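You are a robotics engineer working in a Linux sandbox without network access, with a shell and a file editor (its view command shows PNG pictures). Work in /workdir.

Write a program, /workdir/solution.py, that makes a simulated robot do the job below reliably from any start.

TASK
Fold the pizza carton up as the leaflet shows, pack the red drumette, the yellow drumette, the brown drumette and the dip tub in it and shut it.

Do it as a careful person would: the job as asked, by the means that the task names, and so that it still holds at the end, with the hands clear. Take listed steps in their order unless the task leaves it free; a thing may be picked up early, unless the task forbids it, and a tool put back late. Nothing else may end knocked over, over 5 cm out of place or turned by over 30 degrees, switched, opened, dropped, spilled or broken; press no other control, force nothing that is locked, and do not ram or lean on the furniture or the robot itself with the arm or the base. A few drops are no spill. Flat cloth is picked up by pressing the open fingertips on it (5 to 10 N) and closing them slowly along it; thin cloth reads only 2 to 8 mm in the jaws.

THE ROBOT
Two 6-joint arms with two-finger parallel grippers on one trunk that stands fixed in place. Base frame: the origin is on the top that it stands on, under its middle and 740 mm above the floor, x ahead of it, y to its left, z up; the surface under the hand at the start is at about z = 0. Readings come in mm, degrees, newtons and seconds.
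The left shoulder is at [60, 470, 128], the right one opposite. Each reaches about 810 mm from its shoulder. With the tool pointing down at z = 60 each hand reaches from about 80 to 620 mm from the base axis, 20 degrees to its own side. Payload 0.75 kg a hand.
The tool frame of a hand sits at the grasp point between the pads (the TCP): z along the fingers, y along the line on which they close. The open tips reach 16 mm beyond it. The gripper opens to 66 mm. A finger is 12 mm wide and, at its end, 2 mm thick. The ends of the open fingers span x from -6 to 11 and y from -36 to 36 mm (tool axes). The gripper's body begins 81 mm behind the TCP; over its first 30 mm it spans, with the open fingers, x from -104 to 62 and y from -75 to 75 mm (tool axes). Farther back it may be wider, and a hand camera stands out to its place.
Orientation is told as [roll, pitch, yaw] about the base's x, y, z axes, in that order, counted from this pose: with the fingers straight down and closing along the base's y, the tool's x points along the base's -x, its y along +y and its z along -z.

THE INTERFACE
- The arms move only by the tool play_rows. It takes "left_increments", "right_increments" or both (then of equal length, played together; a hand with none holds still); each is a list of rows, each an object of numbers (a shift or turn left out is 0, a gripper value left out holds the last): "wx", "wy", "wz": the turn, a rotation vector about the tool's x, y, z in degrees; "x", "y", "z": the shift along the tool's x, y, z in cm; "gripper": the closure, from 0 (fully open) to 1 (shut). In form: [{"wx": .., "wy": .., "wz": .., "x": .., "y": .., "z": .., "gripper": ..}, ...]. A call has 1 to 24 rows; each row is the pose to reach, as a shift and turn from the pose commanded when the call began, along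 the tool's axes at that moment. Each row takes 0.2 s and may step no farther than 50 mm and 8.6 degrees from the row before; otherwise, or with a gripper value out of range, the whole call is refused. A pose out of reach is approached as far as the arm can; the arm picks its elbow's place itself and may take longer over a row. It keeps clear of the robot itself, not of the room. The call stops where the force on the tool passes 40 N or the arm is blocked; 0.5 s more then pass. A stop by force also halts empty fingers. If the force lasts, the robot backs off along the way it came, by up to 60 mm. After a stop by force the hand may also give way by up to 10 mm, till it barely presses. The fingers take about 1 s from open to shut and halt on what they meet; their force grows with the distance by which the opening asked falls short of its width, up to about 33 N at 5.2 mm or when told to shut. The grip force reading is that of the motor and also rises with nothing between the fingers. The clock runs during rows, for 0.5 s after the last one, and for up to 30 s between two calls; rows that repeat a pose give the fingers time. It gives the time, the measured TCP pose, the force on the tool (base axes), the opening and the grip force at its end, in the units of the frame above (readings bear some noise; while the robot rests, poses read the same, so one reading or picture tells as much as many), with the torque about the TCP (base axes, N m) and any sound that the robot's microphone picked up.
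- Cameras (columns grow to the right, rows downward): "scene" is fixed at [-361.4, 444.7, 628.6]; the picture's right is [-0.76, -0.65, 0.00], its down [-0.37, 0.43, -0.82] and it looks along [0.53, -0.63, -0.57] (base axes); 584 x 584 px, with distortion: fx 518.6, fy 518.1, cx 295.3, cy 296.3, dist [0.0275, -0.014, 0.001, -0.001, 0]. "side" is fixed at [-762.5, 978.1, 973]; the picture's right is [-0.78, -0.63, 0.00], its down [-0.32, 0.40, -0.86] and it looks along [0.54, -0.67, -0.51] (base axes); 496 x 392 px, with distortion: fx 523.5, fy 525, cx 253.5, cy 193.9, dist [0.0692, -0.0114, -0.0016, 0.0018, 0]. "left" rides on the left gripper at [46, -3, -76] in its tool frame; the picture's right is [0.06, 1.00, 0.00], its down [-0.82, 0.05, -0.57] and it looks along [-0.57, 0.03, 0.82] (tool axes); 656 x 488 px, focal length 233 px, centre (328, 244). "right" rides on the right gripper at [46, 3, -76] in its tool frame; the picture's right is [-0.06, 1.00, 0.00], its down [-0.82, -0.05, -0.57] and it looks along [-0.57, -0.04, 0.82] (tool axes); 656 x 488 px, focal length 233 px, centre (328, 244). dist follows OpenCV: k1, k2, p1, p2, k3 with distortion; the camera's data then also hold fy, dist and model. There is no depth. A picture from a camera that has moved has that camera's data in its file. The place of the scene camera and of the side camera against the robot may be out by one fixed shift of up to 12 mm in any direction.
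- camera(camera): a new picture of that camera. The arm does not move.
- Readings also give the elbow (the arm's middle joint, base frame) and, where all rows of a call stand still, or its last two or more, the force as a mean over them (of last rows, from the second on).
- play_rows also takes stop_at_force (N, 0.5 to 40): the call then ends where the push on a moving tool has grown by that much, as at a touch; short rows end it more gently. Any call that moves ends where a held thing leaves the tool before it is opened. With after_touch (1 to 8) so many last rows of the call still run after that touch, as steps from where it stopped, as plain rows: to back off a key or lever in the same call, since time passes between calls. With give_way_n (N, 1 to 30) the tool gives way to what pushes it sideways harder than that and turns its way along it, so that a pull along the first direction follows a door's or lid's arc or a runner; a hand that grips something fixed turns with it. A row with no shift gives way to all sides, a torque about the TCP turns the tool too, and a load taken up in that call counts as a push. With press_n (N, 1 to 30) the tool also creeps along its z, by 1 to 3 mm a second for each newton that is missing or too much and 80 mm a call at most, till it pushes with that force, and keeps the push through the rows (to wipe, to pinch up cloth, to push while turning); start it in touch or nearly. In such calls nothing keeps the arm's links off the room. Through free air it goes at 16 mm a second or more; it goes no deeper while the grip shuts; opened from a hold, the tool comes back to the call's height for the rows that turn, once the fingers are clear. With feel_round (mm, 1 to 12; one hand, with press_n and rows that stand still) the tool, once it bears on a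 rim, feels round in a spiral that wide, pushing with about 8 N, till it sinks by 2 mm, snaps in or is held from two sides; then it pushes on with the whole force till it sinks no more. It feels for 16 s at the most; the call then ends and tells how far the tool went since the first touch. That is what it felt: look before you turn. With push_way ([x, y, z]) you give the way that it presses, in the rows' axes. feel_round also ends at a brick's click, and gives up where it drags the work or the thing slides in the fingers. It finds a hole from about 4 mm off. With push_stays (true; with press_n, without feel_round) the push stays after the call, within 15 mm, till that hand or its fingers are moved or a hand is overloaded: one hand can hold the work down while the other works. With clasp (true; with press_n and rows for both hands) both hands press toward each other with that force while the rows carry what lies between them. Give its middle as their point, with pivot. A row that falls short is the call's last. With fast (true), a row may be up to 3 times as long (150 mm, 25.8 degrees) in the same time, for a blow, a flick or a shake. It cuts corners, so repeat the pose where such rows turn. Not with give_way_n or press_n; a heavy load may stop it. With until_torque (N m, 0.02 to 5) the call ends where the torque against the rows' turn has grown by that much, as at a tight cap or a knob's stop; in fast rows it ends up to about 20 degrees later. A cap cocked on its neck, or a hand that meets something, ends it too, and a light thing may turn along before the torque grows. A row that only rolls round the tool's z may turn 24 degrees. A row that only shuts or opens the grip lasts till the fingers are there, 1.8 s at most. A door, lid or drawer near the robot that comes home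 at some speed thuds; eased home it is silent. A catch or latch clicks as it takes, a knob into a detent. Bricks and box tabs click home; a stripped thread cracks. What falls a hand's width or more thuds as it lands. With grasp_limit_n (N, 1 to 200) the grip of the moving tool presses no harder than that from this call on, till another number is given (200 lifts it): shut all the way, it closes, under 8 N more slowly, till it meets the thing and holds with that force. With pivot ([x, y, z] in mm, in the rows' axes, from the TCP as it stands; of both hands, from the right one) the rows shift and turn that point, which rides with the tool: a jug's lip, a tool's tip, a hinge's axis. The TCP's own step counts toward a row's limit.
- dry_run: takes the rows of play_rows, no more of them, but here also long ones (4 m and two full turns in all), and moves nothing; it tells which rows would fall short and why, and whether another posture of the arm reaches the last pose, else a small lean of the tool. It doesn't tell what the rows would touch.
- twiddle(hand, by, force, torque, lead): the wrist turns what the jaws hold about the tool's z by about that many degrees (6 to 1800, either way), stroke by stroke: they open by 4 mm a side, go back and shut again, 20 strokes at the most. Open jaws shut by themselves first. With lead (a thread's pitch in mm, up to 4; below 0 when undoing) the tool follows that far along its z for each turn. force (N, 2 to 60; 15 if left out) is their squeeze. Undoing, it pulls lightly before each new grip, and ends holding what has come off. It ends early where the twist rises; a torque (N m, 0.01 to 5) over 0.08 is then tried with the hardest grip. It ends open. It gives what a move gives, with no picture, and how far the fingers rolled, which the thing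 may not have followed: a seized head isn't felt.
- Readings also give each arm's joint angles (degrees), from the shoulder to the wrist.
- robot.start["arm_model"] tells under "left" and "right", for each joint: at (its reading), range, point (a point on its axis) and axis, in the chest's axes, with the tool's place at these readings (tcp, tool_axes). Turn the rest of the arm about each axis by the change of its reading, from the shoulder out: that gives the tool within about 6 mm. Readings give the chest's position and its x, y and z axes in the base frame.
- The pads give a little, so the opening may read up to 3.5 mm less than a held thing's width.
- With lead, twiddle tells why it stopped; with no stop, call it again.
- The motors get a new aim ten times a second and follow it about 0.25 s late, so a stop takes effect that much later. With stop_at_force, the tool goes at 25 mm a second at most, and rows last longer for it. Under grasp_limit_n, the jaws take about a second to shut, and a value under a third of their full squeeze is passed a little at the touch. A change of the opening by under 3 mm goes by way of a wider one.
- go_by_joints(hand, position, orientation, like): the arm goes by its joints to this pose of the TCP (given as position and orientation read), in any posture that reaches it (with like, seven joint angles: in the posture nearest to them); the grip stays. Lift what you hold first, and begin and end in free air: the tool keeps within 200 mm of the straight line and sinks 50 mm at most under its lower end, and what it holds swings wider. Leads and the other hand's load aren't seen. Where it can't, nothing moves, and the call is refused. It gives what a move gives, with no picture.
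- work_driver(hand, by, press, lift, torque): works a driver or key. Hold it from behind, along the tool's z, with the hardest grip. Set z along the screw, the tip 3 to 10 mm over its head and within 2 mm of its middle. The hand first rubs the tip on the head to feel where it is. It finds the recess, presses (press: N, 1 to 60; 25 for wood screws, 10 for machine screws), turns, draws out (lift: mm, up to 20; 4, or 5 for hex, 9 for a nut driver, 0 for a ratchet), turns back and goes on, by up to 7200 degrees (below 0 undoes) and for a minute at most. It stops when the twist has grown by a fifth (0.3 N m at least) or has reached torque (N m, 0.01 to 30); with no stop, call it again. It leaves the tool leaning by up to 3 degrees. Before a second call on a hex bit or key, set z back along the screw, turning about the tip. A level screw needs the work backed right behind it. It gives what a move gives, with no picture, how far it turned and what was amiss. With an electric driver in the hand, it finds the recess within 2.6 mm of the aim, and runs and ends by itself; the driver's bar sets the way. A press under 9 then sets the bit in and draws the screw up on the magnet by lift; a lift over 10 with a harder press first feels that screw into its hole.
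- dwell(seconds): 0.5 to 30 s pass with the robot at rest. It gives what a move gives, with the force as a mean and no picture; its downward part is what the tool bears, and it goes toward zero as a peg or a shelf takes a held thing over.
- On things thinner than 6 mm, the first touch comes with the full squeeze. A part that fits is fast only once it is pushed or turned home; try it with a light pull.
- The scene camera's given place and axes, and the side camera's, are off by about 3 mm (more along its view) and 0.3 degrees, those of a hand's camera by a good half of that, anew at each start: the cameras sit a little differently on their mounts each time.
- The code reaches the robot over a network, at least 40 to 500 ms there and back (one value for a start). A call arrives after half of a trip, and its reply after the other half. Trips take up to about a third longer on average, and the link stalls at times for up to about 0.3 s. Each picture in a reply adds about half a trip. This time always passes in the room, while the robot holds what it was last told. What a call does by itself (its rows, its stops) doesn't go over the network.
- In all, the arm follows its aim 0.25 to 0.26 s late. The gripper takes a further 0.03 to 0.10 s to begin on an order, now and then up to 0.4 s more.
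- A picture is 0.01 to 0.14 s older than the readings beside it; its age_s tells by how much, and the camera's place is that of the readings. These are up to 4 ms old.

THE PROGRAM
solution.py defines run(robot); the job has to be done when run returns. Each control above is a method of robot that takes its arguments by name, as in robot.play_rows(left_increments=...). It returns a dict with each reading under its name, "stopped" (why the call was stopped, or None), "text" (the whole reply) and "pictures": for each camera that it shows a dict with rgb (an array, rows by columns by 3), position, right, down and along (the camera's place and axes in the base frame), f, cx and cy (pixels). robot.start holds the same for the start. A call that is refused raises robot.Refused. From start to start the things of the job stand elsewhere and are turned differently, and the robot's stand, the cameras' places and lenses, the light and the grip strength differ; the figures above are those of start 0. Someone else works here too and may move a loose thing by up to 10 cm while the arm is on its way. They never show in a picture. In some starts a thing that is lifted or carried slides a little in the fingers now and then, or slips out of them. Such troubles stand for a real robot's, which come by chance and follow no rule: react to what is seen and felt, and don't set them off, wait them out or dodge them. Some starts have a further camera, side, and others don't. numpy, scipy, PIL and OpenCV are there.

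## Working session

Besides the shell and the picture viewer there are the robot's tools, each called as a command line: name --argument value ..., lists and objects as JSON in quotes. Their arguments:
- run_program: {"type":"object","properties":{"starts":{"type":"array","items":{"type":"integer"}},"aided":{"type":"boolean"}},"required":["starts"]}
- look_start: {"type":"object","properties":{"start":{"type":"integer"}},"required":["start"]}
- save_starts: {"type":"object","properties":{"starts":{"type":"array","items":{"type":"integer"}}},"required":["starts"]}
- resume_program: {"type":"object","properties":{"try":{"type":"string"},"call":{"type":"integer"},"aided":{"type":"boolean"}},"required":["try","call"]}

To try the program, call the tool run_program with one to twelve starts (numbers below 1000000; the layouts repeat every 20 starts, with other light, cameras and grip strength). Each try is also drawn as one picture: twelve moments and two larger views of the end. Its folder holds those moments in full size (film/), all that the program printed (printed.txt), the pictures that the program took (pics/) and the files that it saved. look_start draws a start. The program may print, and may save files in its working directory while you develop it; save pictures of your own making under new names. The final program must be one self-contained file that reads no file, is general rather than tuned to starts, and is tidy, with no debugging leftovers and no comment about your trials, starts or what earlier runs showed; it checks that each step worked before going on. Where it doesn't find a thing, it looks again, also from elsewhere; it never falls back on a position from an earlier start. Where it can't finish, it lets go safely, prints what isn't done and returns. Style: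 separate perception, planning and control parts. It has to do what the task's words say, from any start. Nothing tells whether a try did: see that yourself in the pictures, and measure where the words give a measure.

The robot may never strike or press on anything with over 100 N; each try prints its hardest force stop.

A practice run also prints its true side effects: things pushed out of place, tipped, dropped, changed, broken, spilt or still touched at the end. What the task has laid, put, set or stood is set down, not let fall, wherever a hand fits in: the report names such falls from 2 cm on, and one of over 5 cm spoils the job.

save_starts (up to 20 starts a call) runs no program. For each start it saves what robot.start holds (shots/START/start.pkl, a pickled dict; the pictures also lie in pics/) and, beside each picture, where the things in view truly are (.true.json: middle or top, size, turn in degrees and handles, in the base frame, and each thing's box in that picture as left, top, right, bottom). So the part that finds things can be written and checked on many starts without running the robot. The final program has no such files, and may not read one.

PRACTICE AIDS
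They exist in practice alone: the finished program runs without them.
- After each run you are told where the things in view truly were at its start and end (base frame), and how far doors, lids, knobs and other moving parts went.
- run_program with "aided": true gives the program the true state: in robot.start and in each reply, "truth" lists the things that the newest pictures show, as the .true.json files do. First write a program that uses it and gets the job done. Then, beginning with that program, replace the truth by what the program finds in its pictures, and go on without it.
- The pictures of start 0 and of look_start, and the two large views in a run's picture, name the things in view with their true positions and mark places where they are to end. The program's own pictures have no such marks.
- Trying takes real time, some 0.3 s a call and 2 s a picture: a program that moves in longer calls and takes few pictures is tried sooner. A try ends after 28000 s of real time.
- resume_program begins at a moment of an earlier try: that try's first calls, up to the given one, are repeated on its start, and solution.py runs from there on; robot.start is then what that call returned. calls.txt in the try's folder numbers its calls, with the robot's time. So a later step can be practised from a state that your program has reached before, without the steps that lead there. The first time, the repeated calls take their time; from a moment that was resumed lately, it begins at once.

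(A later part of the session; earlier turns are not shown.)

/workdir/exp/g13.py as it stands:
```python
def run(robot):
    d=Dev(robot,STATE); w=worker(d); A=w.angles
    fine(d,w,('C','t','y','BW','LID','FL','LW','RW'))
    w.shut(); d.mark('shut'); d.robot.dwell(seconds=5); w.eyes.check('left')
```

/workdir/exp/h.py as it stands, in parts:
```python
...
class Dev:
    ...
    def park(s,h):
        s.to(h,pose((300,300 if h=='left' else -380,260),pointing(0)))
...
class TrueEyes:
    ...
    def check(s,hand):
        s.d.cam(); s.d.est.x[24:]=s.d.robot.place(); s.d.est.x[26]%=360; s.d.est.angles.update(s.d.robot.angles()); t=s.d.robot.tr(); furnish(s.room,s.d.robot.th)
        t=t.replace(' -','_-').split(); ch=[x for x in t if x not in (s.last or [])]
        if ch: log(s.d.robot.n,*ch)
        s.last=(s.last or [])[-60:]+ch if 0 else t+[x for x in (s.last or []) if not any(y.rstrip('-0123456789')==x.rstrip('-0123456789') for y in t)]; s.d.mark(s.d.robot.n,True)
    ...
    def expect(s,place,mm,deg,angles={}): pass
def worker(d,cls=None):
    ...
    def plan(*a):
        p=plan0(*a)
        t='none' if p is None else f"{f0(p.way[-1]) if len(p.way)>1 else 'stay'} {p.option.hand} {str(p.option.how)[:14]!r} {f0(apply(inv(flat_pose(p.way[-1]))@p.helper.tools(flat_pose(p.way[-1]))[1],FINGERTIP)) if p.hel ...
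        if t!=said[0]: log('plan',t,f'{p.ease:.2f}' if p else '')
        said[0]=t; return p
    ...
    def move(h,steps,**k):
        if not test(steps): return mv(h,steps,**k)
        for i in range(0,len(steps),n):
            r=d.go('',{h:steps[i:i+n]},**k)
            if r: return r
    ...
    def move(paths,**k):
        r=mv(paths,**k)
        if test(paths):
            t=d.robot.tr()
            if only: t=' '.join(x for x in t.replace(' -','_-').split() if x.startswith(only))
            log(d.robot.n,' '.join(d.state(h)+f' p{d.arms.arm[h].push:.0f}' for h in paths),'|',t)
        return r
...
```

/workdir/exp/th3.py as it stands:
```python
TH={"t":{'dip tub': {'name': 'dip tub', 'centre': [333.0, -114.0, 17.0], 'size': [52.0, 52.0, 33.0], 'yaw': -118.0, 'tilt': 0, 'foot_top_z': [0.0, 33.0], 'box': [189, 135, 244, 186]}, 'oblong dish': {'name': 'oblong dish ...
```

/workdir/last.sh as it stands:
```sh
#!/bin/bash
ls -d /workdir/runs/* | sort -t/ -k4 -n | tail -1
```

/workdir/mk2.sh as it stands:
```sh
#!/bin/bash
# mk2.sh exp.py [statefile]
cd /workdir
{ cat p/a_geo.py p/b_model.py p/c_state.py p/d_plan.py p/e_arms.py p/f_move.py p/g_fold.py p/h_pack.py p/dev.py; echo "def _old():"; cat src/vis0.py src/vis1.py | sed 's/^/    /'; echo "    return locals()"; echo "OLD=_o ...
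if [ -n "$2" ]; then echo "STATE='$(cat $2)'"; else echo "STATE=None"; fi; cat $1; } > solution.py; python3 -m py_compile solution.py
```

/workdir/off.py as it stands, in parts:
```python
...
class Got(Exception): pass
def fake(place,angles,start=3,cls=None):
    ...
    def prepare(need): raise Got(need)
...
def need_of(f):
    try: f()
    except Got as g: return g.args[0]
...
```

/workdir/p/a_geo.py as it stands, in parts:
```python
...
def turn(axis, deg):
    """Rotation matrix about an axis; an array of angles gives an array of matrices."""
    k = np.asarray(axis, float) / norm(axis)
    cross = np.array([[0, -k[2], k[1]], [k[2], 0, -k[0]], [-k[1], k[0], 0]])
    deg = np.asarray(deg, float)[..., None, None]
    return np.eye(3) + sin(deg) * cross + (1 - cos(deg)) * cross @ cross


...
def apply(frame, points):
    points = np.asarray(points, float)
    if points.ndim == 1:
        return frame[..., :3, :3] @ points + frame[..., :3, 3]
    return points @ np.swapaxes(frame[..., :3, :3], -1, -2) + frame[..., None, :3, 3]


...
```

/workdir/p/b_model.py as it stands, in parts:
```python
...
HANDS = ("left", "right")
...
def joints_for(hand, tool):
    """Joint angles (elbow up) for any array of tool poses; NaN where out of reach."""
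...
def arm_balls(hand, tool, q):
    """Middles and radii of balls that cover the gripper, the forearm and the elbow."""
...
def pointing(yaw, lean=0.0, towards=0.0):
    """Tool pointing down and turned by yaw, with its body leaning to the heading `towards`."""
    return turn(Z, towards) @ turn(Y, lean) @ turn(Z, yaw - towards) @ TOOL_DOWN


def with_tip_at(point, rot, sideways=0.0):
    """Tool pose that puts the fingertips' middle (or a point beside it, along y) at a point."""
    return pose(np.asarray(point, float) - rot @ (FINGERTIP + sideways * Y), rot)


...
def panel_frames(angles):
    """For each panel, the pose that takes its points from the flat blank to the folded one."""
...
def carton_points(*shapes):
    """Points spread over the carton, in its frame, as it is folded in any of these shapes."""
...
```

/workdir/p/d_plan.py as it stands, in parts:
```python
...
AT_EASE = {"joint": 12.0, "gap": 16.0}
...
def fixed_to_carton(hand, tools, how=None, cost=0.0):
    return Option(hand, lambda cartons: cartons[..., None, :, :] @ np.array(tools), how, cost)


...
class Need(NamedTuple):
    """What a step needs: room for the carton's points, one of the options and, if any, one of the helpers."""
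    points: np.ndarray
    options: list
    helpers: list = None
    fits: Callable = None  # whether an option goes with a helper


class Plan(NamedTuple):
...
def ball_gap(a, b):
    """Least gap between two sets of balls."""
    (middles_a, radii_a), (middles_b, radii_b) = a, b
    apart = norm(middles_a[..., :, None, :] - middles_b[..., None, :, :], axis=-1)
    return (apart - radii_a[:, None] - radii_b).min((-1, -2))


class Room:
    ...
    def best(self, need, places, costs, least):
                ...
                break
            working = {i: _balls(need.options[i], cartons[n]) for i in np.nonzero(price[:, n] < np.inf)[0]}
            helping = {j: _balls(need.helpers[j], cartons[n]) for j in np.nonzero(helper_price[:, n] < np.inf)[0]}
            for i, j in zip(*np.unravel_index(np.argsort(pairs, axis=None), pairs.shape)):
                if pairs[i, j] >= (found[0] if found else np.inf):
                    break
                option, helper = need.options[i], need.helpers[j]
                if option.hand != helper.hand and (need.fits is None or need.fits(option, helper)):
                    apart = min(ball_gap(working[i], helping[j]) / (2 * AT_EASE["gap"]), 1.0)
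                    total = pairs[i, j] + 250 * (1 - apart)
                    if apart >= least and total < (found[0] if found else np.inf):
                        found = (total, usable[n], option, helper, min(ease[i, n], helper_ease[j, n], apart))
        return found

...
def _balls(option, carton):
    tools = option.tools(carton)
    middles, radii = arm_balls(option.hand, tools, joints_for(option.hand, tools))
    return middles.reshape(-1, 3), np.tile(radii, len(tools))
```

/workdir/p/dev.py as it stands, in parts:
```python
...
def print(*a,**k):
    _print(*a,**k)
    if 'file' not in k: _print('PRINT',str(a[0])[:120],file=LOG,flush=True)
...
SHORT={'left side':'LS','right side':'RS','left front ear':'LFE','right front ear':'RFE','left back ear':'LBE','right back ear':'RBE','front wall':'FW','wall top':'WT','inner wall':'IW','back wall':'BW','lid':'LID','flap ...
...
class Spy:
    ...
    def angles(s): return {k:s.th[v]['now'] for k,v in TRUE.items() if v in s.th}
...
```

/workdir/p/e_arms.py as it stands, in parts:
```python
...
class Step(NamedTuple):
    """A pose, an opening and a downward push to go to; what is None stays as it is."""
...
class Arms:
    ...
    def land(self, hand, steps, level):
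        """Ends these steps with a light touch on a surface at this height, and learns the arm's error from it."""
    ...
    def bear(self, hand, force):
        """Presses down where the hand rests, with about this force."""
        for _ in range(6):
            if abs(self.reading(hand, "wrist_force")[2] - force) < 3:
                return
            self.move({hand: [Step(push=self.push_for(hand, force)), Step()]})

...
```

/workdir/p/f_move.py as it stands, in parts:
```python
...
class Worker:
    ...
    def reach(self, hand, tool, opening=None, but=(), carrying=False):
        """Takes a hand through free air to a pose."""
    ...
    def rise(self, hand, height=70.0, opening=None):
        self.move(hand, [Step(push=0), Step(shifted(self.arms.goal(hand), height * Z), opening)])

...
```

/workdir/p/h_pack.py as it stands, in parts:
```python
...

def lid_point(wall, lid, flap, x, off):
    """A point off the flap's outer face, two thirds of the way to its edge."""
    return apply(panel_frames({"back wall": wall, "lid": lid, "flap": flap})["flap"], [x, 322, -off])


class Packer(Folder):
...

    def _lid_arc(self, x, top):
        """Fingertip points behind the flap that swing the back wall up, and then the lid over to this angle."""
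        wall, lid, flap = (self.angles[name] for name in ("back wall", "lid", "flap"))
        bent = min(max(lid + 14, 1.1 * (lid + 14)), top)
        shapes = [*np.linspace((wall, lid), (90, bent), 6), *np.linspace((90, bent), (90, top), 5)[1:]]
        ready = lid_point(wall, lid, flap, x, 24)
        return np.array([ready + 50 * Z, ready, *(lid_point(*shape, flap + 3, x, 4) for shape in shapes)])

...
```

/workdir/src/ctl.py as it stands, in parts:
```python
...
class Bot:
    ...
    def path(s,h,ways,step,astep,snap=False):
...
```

resume_program --try "077_start3" --call 636 --aided true

```text
start 3: the program crashed; ended at 1382 s after 2 calls; force stops 0; side effects: none; picture: runs/078_start3/film.png
truly, at the start (base frame, mm): pizza carton middle [135.0, -239.0, 2.0], turned 179.0 degrees; red drumette middle [171.0, 93.0, 18.0], turned 101.0 degrees; pizza carton inside top [135.0, -241.0, 3.0], turned 179.0 degrees; yellow drumette middle [231.0, 108.0, 19.0], turned -77.0 degrees; brown drumette middle [290.0, 124.0, 18.0], turned 109.0 degrees; dip tub middle [333.0, -114.0, 17.0], turned -118.0 degrees; oblong dish middle [231.0, 108.0, 6.0], turned 105.0 degrees; pizza carton left front ear middle [252.0, -128.0, 2.0], turned to -0.0 degrees (shut 90.0, open 0.0); pizza carton inner wall middle [137.0, -74.0, 2.0], turned to 0.0 degrees (shut 90.0, open 0.0); pizza carton wall top middle [136.0, -101.0, 2.0], turned to -0.0 degrees (shut 90.0, open 0.0); pizza carton front wall middle [136.0, -129.0, 2.0], turned to -0.0 degrees (shut 90.0, open 0.0); pizza carton left side middle [251.0, -240.0, 2.0], turned to 0.0 degrees (shut 90.0, open 0.0); leaflet middle [551.0, -169.0, 133.0], turned -110.0 degrees; pizza carton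 left back ear middle [249.0, -351.0, 2.0], turned to 0.0 degrees (shut 90.0, open 0.0); pizza carton right front ear middle [21.0, -126.0, 2.0], turned to -0.0 degrees (shut 90.0, open 0.0); pizza carton back wall middle [134.0, -350.0, 2.0], turned to -0.0 degrees (shut 90.0, open 0.0)
truly, at the end (base frame, mm): pizza carton middle [338.0, -109.0, 2.0], turned 178.0 degrees; red drumette middle [387.0, -89.0, 17.0], turned -94.0 degrees; pizza carton inside top [338.0, -110.0, 3.0], turned 178.0 degrees; yellow drumette middle [340.0, -85.0, 18.0], turned 89.0 degrees; brown drumette middle [291.0, -80.0, 17.0], turned -92.0 degrees; dip tub middle [314.0, -155.0, 20.0], turned -87.0 degrees; pizza carton wall top middle [340.0, -25.0, 50.0], turned to 88.2 degrees (shut 90.0, open 0.0); pizza carton front wall middle [341.0, -22.0, 26.0], turned to 89.4 degrees (shut 90.0, open 0.0); pizza carton inner wall middle [340.0, -29.0, 26.0], turned to 90.9 degrees (shut 90.0, open 0.0); oblong dish middle [230.0, 108.0, 6.0], turned 105.0 degrees; pizza carton right side middle [246.0, -106.0, 26.0], turned to 89.1 degrees (shut 90.0, open 0.0); pizza carton left side middle [430.0, -111.0, 26.0], turned to 89.1 degrees (shut 90.0, open 0.0); pizza carton right back ear middle [270.0, -190.0, 26.0], turned to 89.0 degrees (shut 90.0, open 0.0); pizza carton left back ear middle [400.0, -195.0, 26.0], turned to 86.8 degrees (shut 90.0, open 0.0); pizza carton back wall middle [334.0, -215.0, 15.0], turned to 34.2 degrees (shut 90.0, open 0.0); pizza carton right lid wing middle [248.0, -262.0, 110.0], turned to 97.2 degrees (shut 90.0, open 0.0)
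truly, parts that move: pizza carton left front ear turns from 90 (shut) to 0 (open) degrees: -0 at the start, -0 to 89.7 on the way, 89.6 at the end; pizza carton inner wall turns from 90 (shut) to 0 (open) degrees: 0 at the start, 0 to 90.9 on the way, 90.9 at the end; pizza carton wall top turns from 90 (shut) to 0 (open) degrees: -0 at the start, -0 to 88.3 on the way, 88.2 at the end; pizza carton front wall turns from 90 (shut) to 0 (open) degrees: -0 at the start, -0 to 89.5 on the way, 89.4 at the end; pizza carton left side turns from 90 (shut) to 0 (open) degrees: 0 at the start, 0 to 89.1 on the way, 89.1 at the end; pizza carton left back ear turns from 90 (shut) to 0 (open) degrees: 0 at the start, 0 to 86.8 on the way, 86.8 at the end; pizza carton right front ear turns from 90 (shut) to 0 (open) degrees: -0 at the start, -0 to -0 on the way, -0 at the end; pizza carton back wall turns from 90 (shut) to 0 (open) degrees: -0 at the start, -0 to 34.2 on the way, 34.2 at the end
Traceback (most recent call last):
  File "solution.py", line 1712, in run
    w.shut(); d.mark('shut'); d.robot.dwell(seconds=5); w.eyes.check('left')
    ~~~~~~^^
  File "solution.py", line 1392, in shut
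    self.reach(hand, placed(swing)[0].pose, 10)
    ~~~~~~~~~~^^^^^^^^^^^^^^^^^^^^^^^^^^^^^^^^^
  File "solution.py", line 824, in reach
    raise Trouble(f"the {hand} hand can't reach")
<run_path>.Trouble: the left hand can't reach
```

```bash
cd /workdir && R=$(./last.sh); cat $R/log.txt | cut -c1-170
```

```text
637 C[338_-109 2] y178 LS89 RS89 LFE90 FW89 WT88 IW91 LID23 FL39 LW95
plan stay left '(1, 25)' [-0 112 28] 0.65
```

```bash
cd /workdir && python3 - <<'E'
s=open('p/h_pack.py').read()
s=s[:s.index("    def _lid_arc(")]+'''    def _swinging(self, x, yaw, lean, towards):
        """Steps, in the carton's frame, with which the rear hand swings the lid over by its flap, holds it
        down at its middle, and then stands behind the back wall."""
        def step(tip, share=1.0, speed=16):
            return Step(with_tip_at(tip, pointing(yaw, lean * share, towards)), speed=speed)

        wall, lid, flap = (self.angles[name] for name in ("back wall", "lid", "flap"))
        shapes = [*np.linspace((wall, lid), (90, min(lid + 14, 48)), 6), *np.linspace((90, min(lid + 14, 48)), (90, 52), 4)[1:]]
        ready = flap_point(wall, lid, flap, x, 24)
        swing = [step(ready + 50 * Z, 0), step(ready, 0)]
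        swing += [step(flap_point(*shape, flap + 3, x, 4), share) for shape, share in zip(shapes, np.linspace(0, 1, 9))]
        swing += [step(apply(panel_frames({"back wall": 90, "lid": angle})["lid"], [x, y, -2]), speed=10)
                  for y, angle in ((298, 54), (270, 58), (240, 62), (210, 65))]
        back = [step((x, y, z), speed=speed) for y, z, speed in ((35, 102, 16), (108, 75, 16), (106, 30, 12), (93, 30, 4))]
        return swing, back

    def _tucking(self, x, flip, sway):
        """Steps, in the carton's frame, with which the front hand rests on the front wall, takes the lid over,
        pokes the flap in behind the inner wall, and presses the lid down with its other finger."""
        def step(tip, lean, opening, speed):
            rot = turn(Y, sway) @ turn(X, lean) @ pointing(90 - 90 * flip)
            return Step(with_tip_at(tip, rot, -flip * opening / 2), opening, speed=speed)

        flap = self.angles["flap"]
        rest = [step((x, -85, z), 40, 3, speed) for z, speed in ((95, 25), (59, 12), (51, 3))]
        take = [step((x, -122, 72), 38, 10, 14), step((x, -130, 125), 34, 25, 14), step(flap_point(90, 65, flap, x, 22), 30, 46, 14),
                step(flap_point(90, 66, flap + 9, x, 1), 30, 46, 5)]
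        tuck = [step(flap_point(90, lid, angle, x, 1), 30, 46, 4) for lid, angle in ((66, 72), (67, 86), (69, 98), (72, 106), (76, 106), (79, 104))]
        press = [step((x, y, z), lean, 40, 4) for y, z, lean in ((-79, 55, 24), (-84, 56, 12), (-86, 56, -6))]
        return rest, take, tuck, press

    def _shut_need(self):
        options, helpers = [], []
        for hand, x in itertools.product(HANDS, (0, -40, 40)):
            for yaw, leaning in itertools.product((0, 90, 180, 270), ((18, 90), (28, 50), (28, 130))):
                swing, back = self._swinging(x, yaw, *leaning)
                steps = swing[0], swing[1], swing[6], swing[10], swing[-1], back[-1], back[-1]
                options.append(fixed_to_carton(hand, [step.pose for step in steps], (x, yaw, *leaning), leaning[0] + abs(x) / 3))
            for flip, sway in itertools.product((1, -1), (0, -22, 22)):
                rest, take, tuck, press = self._tucking(x, flip, sway)
                steps = rest[0], rest[2], rest[2], rest[2], take[2], tuck[3], press[-1]
                helpers.append(fixed_to_carton(hand, [step.pose for step in steps], (x, flip, sway), abs(sway)))
        shapes = [self.angles] + [{**self.angles, "back wall": wall, "lid": lid} for wall, lid in ((60, 10), (90, 15), (90, 60))]
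        return Need(carton_points(*shapes), options, helpers, lambda option, helper: option.how[0] == helper.how[0], in_step=True)

    def shut(self):
        """The rear hand swings the lid over and backs the carton while the front hand tucks the flap in."""
        def placed(steps):
            return [step._replace(pose=self.estimate.carton @ step.pose) for step in steps]

        _, option, helper, _ = self.prepare(self._shut_need())
        rear, front = option.hand, helper.hand
        (swing, back), (rest, take, tuck, press) = self._swinging(*option.how), self._tucking(*helper.how)
        self.park(rear)
        self.reach(front, placed(rest)[0].pose, 3)
        self.eyes.check(front)
        self.arms.arm[front].bearing = -helper.how[1]
        self.arms.land(front, placed(rest), 51.0)
        self.arms.bear(front, 16)
        self.reach(rear, placed(swing)[0].pose, 0)
        self.move(rear, placed(swing)[1:])
        self.move(front, [Step(push=0)] + placed(take)[:3])
        self.eyes.expect(self.estimate.place, 3, 1, {"back wall": 88, "lid": 65})
        self.eyes.check(front)
        self.move(front, placed(take)[3:])
        self.move(rear, placed(back))
        self.move(front, placed(tuck))
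        self.move(front, placed(press) + [Step(push=8), Step()])
        self.rise(front)
        self.move(rear, placed(back)[-2:-4:-1])
        self.eyes.expect(self.estimate.place, 4, 2, {"back wall": 88, "lid": 88, "flap": 88})
        self.eyes.check(front)
'''
s=s.replace("def lid_point(","def flap_point(")
open('p/h_pack.py','w').write(s)
s=open('p/d_plan.py').read()
s=s.replace("""goes with a helper
""","""goes with a helper
    in_step: bool = False  # whether the two hands take their poses together, one by one
""")
s=s.replace("apart = min(ball_gap(working[i], helping[j]) / (2 * AT_EASE[\"gap\"]), 1.0)","""middles, radii = working[i]
                    gap = ball_gap((middles if need.in_step else middles[:, None], radii), helping[j]).min()
                    apart = min(gap / (2 * AT_EASE["gap"]), 1.0)""")
s=s.replace("""    middles, radii = arm_balls(option.hand, tools, joints_for(option.hand, tools))
    return middles.reshape(-1, 3), np.tile(radii, len(tools))""","""    return arm_balls(option.hand, tools, joints_for(option.hand, tools))""")
open('p/d_plan.py','w').write(s)
s=open('exp/h.py').read()
s=s.replace("{str(p.option.how)[:14]!r}","{str(p.option.how)[:20]!r} {p.helper and p.helper.how}")
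open('exp/h.py','w').write(s)
E
cat > tmp/t1.py <<'E'
import sys; sys.path.insert(0,'/workdir')
from off import *
import time
A={'left side':89,'right side':89,'left front ear':90,'right front ear':90,'left back ear':87,'right back ear':89,'front wall':89,'wall top':90,'inner wall':90,'left wing':95,'right wing':97,'flap':39,'back wall':29}
w=fake([338,-109,178],A); need=need_of(w.shut)
t=time.time(); p=w.room.plan(need,w.estimate.place,carton_points(w.angles),True); print(time.time()-t, p and (p.way[-1],p.option.hand,p.option.how,p.helper.how,p.helper.cost,p.ease))
E
python3 tmp/t1.py; ./mk2.sh exp/g13.py runs/077_start3/state_packed.txt
```

```text
0.24788665771484375 (array([ 338., -109.,  178.]), 'right', (40, 90, 28, 50), (40, 1, 0), 0, np.float64(0.6075975118363248))
```

resume_program --try "077_start3" --call 620 --aided true

```text
start 3: the program crashed; ended at 1386 s after 28 calls; force stops 1, the hardest at 40 N; side effects: wing box flap is still touched; picture: runs/079_start3/film.png
truly, at the start (base frame, mm): pizza carton middle [135.0, -239.0, 2.0], turned 179.0 degrees; red drumette middle [171.0, 93.0, 18.0], turned 101.0 degrees; pizza carton inside top [135.0, -241.0, 3.0], turned 179.0 degrees; yellow drumette middle [231.0, 108.0, 19.0], turned -77.0 degrees; brown drumette middle [290.0, 124.0, 18.0], turned 109.0 degrees; dip tub middle [333.0, -114.0, 17.0], turned -118.0 degrees; oblong dish middle [231.0, 108.0, 6.0], turned 105.0 degrees; pizza carton left front ear middle [252.0, -128.0, 2.0], turned to -0.0 degrees (shut 90.0, open 0.0); pizza carton inner wall middle [137.0, -74.0, 2.0], turned to 0.0 degrees (shut 90.0, open 0.0); pizza carton wall top middle [136.0, -101.0, 2.0], turned to -0.0 degrees (shut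 90.0, open 0.0); pizza carton front wall middle [136.0, -129.0, 2.0], turned to -0.0 degrees (shut 90.0, open 0.0); pizza carton left side middle [251.0, -240.0, 2.0], turned to 0.0 degrees (shut 90.0, open 0.0); leaflet middle [551.0, -169.0, 133.0], turned -110.0 degrees; pizza carton left back ear middle [249.0, -351.0, 2.0], turned to 0.0 degrees (shut 90.0, open 0.0); pizza carton right front ear middle [21.0, -126.0, 2.0], turned to -0.0 degrees (shut 90.0, open 0.0); pizza carton back wall middle [134.0, -350.0, 2.0], turned to -0.0 degrees (shut 90.0, open 0.0)
truly, at the end (base frame, mm): pizza carton middle [344.0, -245.0, 1.0], turned -174.0 degrees; red drumette middle [389.0, -211.0, 17.0], turned -85.0 degrees; brown drumette middle [292.0, -213.0, 17.0], turned -92.0 degrees; dip tub middle [326.0, -284.0, 19.0], turned -78.0 degrees; pizza carton lid flap middle [338.0, -180.0, 119.0], turned to 66.4 degrees (shut 90.0, open 0.0); pizza carton wall top middle [336.0, -161.0, 50.0], turned to 88.2 degrees (shut 90.0, open 0.0); pizza carton front wall middle [335.0, -158.0, 26.0], turned to 89.4 degrees (shut 90.0, open 0.0); pizza carton inner wall middle [336.0, -165.0, 26.0], turned to 91.0 degrees (shut 90.0, open 0.0); pizza carton right lid wing middle [261.0, -263.0, 76.0], turned to 96.3 degrees (shut 90.0, open 0.0); pizza carton lid middle [346.0, -266.0, 90.0], turned to 66.4 degrees (shut 90.0, open 0.0); pizza carton right side middle [253.0, -254.0, 26.0], turned to 89.9 degrees (shut 90.0, open 0.0); pizza carton left lid wing middle [431.0, -245.0, 76.0], turned to 93.9 degrees (shut 90.0, open 0.0); pizza carton left side middle [436.0, -235.0, 26.0], turned to 89.5 degrees (shut 90.0, open 0.0); pizza carton right back ear middle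 [289.0, -334.0, 25.0], turned to 89.2 degrees (shut 90.0, open 0.0); pizza carton back wall middle [353.0, -334.0, 25.0], turned to 83.4 degrees (shut 90.0, open 0.0); pizza carton left back ear middle [417.0, -321.0, 26.0], turned to 89.1 degrees (shut 90.0, open 0.0)
truly, parts that move: pizza carton left front ear turns from 90 (shut) to 0 (open) degrees: -0 at the start, -0 to 89.6 on the way, 89.6 at the end; pizza carton inner wall turns from 90 (shut) to 0 (open) degrees: 0 at the start, 0 to 91 on the way, 91 at the end; pizza carton wall top turns from 90 (shut) to 0 (open) degrees: -0 at the start, -0 to 88.3 on the way, 88.2 at the end; pizza carton front wall turns from 90 (shut) to 0 (open) degrees: -0 at the start, -0 to 89.9 on the way, 89.4 at the end; pizza carton left side turns from 90 (shut) to 0 (open) degrees: 0 at the start, 0 to 89.6 on the way, 89.5 at the end; pizza carton left back ear turns from 90 (shut) to 0 (open) degrees: 0 at the start, 0 to 89.1 on the way, 89.1 at the end; pizza carton right front ear turns from 90 (shut) to 0 (open) degrees: -0 at the start, -0 to 90.1 on the way, 89.6 at the end; pizza carton back wall turns from 90 (shut) to 0 (open) degrees: -0 at the start, -0 to 83.4 on the way, 83.4 at the end
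Traceback (most recent call last):
  File "solution.py", line 1708, in run
    w.shut(); d.mark('shut'); d.robot.dwell(seconds=5); w.eyes.check('left')
    ~~~~~~^^
  File "solution.py", line 1394, in shut
    self.move(front, placed(take)[3:])
    ~~~~~~~~~^^^^^^^^^^^^^^^^^^^^^^^^^
  File "solution.py", line 1697, in move
    if len(steps)<least: return mv(h,steps,**k)
                                ~~^^^^^^^^^^^^^
  File "solution.py", line 816, in move
    self.arms.move({hand: steps}, **options)
    ~~~~~~~~~~~~~~^^^^^^^^^^^^^^^^^^^^^^^^^^
  File "solution.py", line 711, in move
    self._play(aims, carrying, options)
    ~~~~~~~~~~^^^^^^^^^^^^^^^^^^^^^^^^^
  File "solution.py", line 731, in _play
    raise Trouble(stopped)
<run_path>.Trouble: stopped in row 21 (left hand): the force on the tool passed its limit at 40 N (the readings are from after the stop) (hand on the other arm); the commanded pose is now the measured one
```

```bash
cd /workdir && R=$(./last.sh); cat $R/log.txt | cut -c1-170
```

```text
621 C[338_-109 2] y178 LS89 RS89 RFE90 LBE87 RBE89 FW89 WT88 IW91 BW29
plan stay right '(40, 90, 28, 50)' (40, 1, 0) [40 -84 52] 0.61
630 R[41 289 123] e[1 2 2] F[3 4 -1] o0.6 g0 | C[338_-110 y178 FL53 LW95 RW97
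632 R[42 205 203] e[2 1 1] F[2 3 -3] o0.6 g0 | C[338_-110 y178 LID2 FL42 RW97
634 R[40 95 236] e[0 2 2] F[1 4 -2] o0.6 g0 | C[338_-110 y178 LID6 FL42 RW97
636 R[40 -3 214] e[-0 1 2] F[1 6 -2] o0.6 g0 | C[338_-110 y178 LID23 FL42 LW95 RW97
638 R[40 -66 158] e[-0 1 4] F[-1 -2 3] o0.5 g0 | C[338_-110 y178 LID48 FL48 LW95 RW97
640 R[42 -38 153] e[2 -11 28] F[-2 -17 14] o0.1 g0 | C[338_-110 y178 LID59 FL84 LW94 RW97
642 R[40 15 101] e[1 -4 16] F[1 -4 7] o0.5 g0 | C[336_-208 y187 LID63 FL80 LW94 RW95
644 L[41 -120 73] e[1 -2 -2] F[-2 3 -1] o10.1 g0 | C[337_-213 y187 LID64 FL75 LW94 RW96
646 L[40 -72 148] e[-0 -1 1] F[2 -4 -1] o46.1 g0 | C[337_-213 y187 LID64 FL76 LW94 RW96
647 C[337_-213 y187 LS90 RS90 LID64 FL76 LW94 RW96
```

```bash
cd /workdir
python3 - <<'E'
s=open('p/h_pack.py').read()
s=s.replace('''by its flap, holds it
        down at its middle, and then stands behind the back wall."""''','''by its flap and later
        stands behind the back wall, opposite the front hand."""''')
s=s.replace("(90, 52), 4)[1:]]","(90, 62), 5)[1:]]").replace("np.linspace(0, 1, 9))]","np.linspace(0, 1, 10))]")
s=s.replace("ready = flap_point(wall, lid, flap, x, 24)","ready = flap_point(wall, lid, flap, -1.3 * x, 28)").replace("flap_point(*shape, flap + 3, x, 4)","flap_point(*shape, flap + 6, -1.3 * x, 4)")
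a=s.index("        swing += [step(apply(panel_frames"); b=s.index("        return swing, back")
s=s[:a]+'''        back = [step((-1.3 * x, -55, 155)), step((0, 70, 110)), step((x, 108, 75)), step((x, 106, 30), speed=12), step((x, 93, 30), speed=4)]
'''+s[b:]
s=s.replace("itertools.product(HANDS, (0, -40, 40)):","itertools.product(HANDS, (-40, 40)):").replace("((18, 90), (28, 50), (28, 130))","((18, 90), (25, 90 + x), (25, 90 + 2 * x))")
s=s.replace("steps = swing[0], swing[1], swing[6], swing[10], swing[-1], back[-1], back[-1]","steps = swing[0], swing[1], swing[7], swing[-1], swing[-1], back[-1], back[-1]")
s=s.replace("leaning[0] + abs(x) / 3))","leaning[0]))")
s=s.replace('''step(flap_point(90, 65, flap, x, 22), 30, 46, 14),
                step(flap_point(90, 66, flap + 9, x, 1), 30, 46, 5)]''','''step(flap_point(90, 62, flap, x, 22), 30, 46, 14),
                step(flap_point(90, 64, flap + 9, x, 1), 30, 46, 5)]''').replace("((66, 72), (67, 86)","((65, 72), (67, 86)").replace('"lid": 65})','"lid": 62})')
s=s.replace("placed(back)[-2:-4:-1]","placed(back)[-2:-4:-1]")
open('p/h_pack.py','w').write(s)
s=open('p/dev.py').read()
s=s.replace("""{SHORT[k]}{s.now[v]['now']:.0f}\"""","""{SHORT[k]}{s.now[v]['now']:.0f}\"""")
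open('p/dev.py','w').write(s)
E
python3 tmp/t1.py; ./mk2.sh exp/g13.py runs/077_start3/state_packed.txt
```

```text
0.10367822647094727 (array([ 338., -109.,  178.]), 'right', (40, 180, 25, 130), (40, 1, 0), 0, np.float64(0.6515059732811999))
```

resume_program --try "077_start3" --call 620 --aided true

```text
start 3: the program crashed; ended at 1397 s after 44 calls; force stops 0; side effects: wing box roll is still touched; wing box lid is still touched; picture: runs/080_start3/film.png
truly, at the start (base frame, mm): pizza carton middle [135.0, -239.0, 2.0], turned 179.0 degrees; red drumette middle [171.0, 93.0, 18.0], turned 101.0 degrees; pizza carton inside top [135.0, -241.0, 3.0], turned 179.0 degrees; yellow drumette middle [231.0, 108.0, 19.0], turned -77.0 degrees; brown drumette middle [290.0, 124.0, 18.0], turned 109.0 degrees; dip tub middle [333.0, -114.0, 17.0], turned -118.0 degrees; oblong dish middle [231.0, 108.0, 6.0], turned 105.0 degrees; pizza carton left front ear middle [252.0, -128.0, 2.0], turned to -0.0 degrees (shut 90.0, open 0.0); pizza carton inner wall middle [137.0, -74.0, 2.0], turned to 0.0 degrees (shut 90.0, open 0.0); pizza carton wall top middle [136.0, -101.0, 2.0], turned to -0.0 degrees (shut 90.0, open 0.0); pizza carton front wall middle [136.0, -129.0, 2.0], turned to -0.0 degrees (shut 90.0, open 0.0); pizza carton left side middle [251.0, -240.0, 2.0], turned to 0.0 degrees (shut 90.0, open 0.0); leaflet middle [551.0, -169.0, 133.0], turned -110.0 degrees; pizza carton left back ear middle [249.0, -351.0, 2.0], turned to 0.0 degrees (shut 90.0, open 0.0); pizza carton right front ear middle [21.0, -126.0, 2.0], turned to -0.0 degrees (shut 90.0, open 0.0); pizza carton back wall middle [134.0, -350.0, 2.0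], turned to -0.0 degrees (shut 90.0, open 0.0)
truly, at the end (base frame, mm): pizza carton middle [338.0, -108.0, 2.0], turned 178.0 degrees; red drumette middle [387.0, -88.0, 17.0], turned -94.0 degrees; pizza carton inside top [338.0, -110.0, 3.0], turned 178.0 degrees; yellow drumette middle [339.0, -84.0, 18.0], turned 87.0 degrees; brown drumette middle [290.0, -79.0, 17.0], turned -97.0 degrees; dip tub middle [315.0, -155.0, 20.0], turned -85.0 degrees; pizza carton back wall middle [335.0, -195.0, 26.0], turned to 88.5 degrees (shut 90.0, open 0.0); pizza carton right back ear middle [271.0, -189.0, 26.0], turned to 90.8 degrees (shut 90.0, open 0.0); pizza carton right front ear middle [279.0, -22.0, 26.0], turned to 89.6 degrees (shut 90.0, open 0.0); pizza carton wall top middle [341.0, -25.0, 50.0], turned to 88.0 degrees (shut 90.0, open 0.0); pizza carton inner wall middle [341.0, -28.0, 26.0], turned to 91.2 degrees (shut 90.0, open 0.0); pizza carton lid flap middle [341.0, -33.0, 24.0], turned to 86.2 degrees (shut 90.0, open 0.0); pizza carton front wall middle [342.0, -21.0, 26.0], turned to 89.4 degrees (shut 90.0, open 0.0); pizza carton lid middle [338.0, -114.0, 47.0], turned to 93.6 degrees (shut 90.0, open 0.0); pizza carton right lid wing middle [254.0, -109.0, 28.0], turned to 97.1 degrees (shut 90.0, open 0.0); pizza carton right side middle [247.0, -105.0, 26.0], turned to 89.5 degrees (shut 90.0, open 0.0)
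truly, parts that move: pizza carton left front ear turns from 90 (shut) to 0 (open) degrees: -0 at the start, -0 to -0 on the way, -0 at the end; pizza carton inner wall turns from 90 (shut) to 0 (open) degrees: 0 at the start, 0 to 91.2 on the way, 91.2 at the end; pizza carton wall top turns from 90 (shut) to 0 (open) degrees: -0 at the start, -0 to 88.2 on the way, 88 at the end; pizza carton front wall turns from 90 (shut) to 0 (open) degrees: -0 at the start, -0 to 89.7 on the way, 89.4 at the end; pizza carton left side turns from 90 (shut) to 0 (open) degrees: 0 at the start, 0 to 89.1 on the way, 89.1 at the end; pizza carton left back ear turns from 90 (shut) to 0 (open) degrees: 0 at the start, 0 to 89.5 on the way, 89.5 at the end; pizza carton right front ear turns from 90 (shut) to 0 (open) degrees: -0 at the start, -0 to 90 on the way, 89.6 at the end; pizza carton back wall turns from 90 (shut) to 0 (open) degrees: -0 at the start, -0 to 88.5 on the way, 88.5 at the end
Traceback (most recent call last):
  File "solution.py", line 1706, in run
    w.shut(); d.mark('shut'); d.robot.dwell(seconds=5); w.eyes.check('left')
    ~~~~~~^^
  File "solution.py", line 1396, in shut
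    self.rise(front)
    ~~~~~~~~~^^^^^^^
  File "solution.py", line 837, in rise
    self.move(hand, [Step(push=0), Step(shifted(self.arms.goal(hand), height * Z), opening)])
    ~~~~~~~~~^^^^^^^^^^^^^^^^^^^^^^^^^^^^^^^^^^^^^^^^^^^^^^^^^^^^^^^^^^^^^^^^^^^^^^^^^^^^^^^^
  File "solution.py", line 1695, in move
    if len(steps)<least: return mv(h,steps,**k)
                                ~~^^^^^^^^^^^^^
  File "solution.py", line 816, in move
    self.arms.move({hand: steps}, **options)
    ~~~~~~~~~~~~~~^^^^^^^^^^^^^^^^^^^^^^^^^^
  File "solution.py", line 705, in move
    raise Trouble(f"the {hand} hand can't reach")
<run_path>.Trouble: the left hand can't reach
```

```bash
cd /workdir && R=$(./last.sh); cat $R/log.txt | cut -c1-170
```

```text
621 C[338_-109 2] y178 LS89 RS89 RFE90 LBE87 RBE89 FW89 WT88 IW91 BW29
plan stay right '(40, 180, 25, 130)' (40, 1, 0) [40 -84 52] 0.68
630 R[-52 289 124] e[0 3 2] F[5 4 -1] o0.1 g0 | C[338_-110 y178 FL54 LW95
632 R[-51 205 204] e[1 2 1] F[4 2 -2] o0.3 g0 | C[338_-110 y178 LID3 FL42 LW95
634 R[-52 94 236] e[1 2 2] F[4 4 -4] o0.3 g0 | C[338_-109 y178 LID6 FL42 LW95
636 R[-52 -2 214] e[-0 1 3] F[5 6 -3] o0.2 g0 | C[338_-109 y178 LID22 FL44 LW95 RW97
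638 R[-52 -61 164] e[-0 1 5] F[4 5 -1] o0.2 g0 | C[338_-109 y178 LID45 FL50 LW95 RW97
640 R[-52 -82 129] e[0 -0 4] F[-2 -2 3] o0.3 g0 | C[338_-109 y178 LID58 FL51 LW95 RW97
642 L[40 -118 75] e[0 -0 -0] F[-3 4 -1] o8.5 g0 | C[338_-110 y178 LID58 FL51 LW95 RW97
644 L[40 -67 157] e[0 -1 0] F[3 -6 -2] o46.0 g0 | C[338_-110 y178 LID58 FL51 LW95 RW97
645 C[338_-110 LID58 FL51 LW95 RW97
648 R[-0 70 110] e[-0 0 0] F[-4 -3 0] o0.4 g0 | C[338_-110 y178 BW87 LID65 FL51 LW95 RW97
650 R[40 107 33] e[-0 1 3] F[-1 -0 2] o0.4 g0 | C[337_-110 y178 BW87 LID65 FL51 RW97
652 R[40 95 31] e[-0 2 1] F[4 3 1] o0.2 g0 | C[337_-110 y178 BW87 LID65 FL52 RW97
654 L[40 -59 106] e[-0 -2 1] F[0 -3 4] o46.3 g1 | C[338_-110 y178 BW88 LID67 FL77 RW97
656 L[39 -55 88] e[-1 -2 0] F[0 -3 3] o46.3 g2 | C[338_-110 y178 BW88 LID71 FL93 RW97
658 L[39 -57 69] e[-1 -1 1] F[-0 -2 6] o46.3 g2 | C[338_-110 y178 BW88 LID78 FL93 RW97
660 L[40 -63 63] e[0 1 3] F[2 -5 0] o39.9 g1 | C[338_-109 y178 BW88 LID84 FL92 RW97
662 L[40 -67 48] e[0 -1 -6] F[1 -2 2] o39.9 g0 | C[338_-108 y178 BW88 LID94 FL86 RW97
664 L[40 -67 47] e[0 -1 -7] F[-2 4 6] o39.9 g0 | C[338_-108 y178 BW88 LID94 FL86 RW97
```

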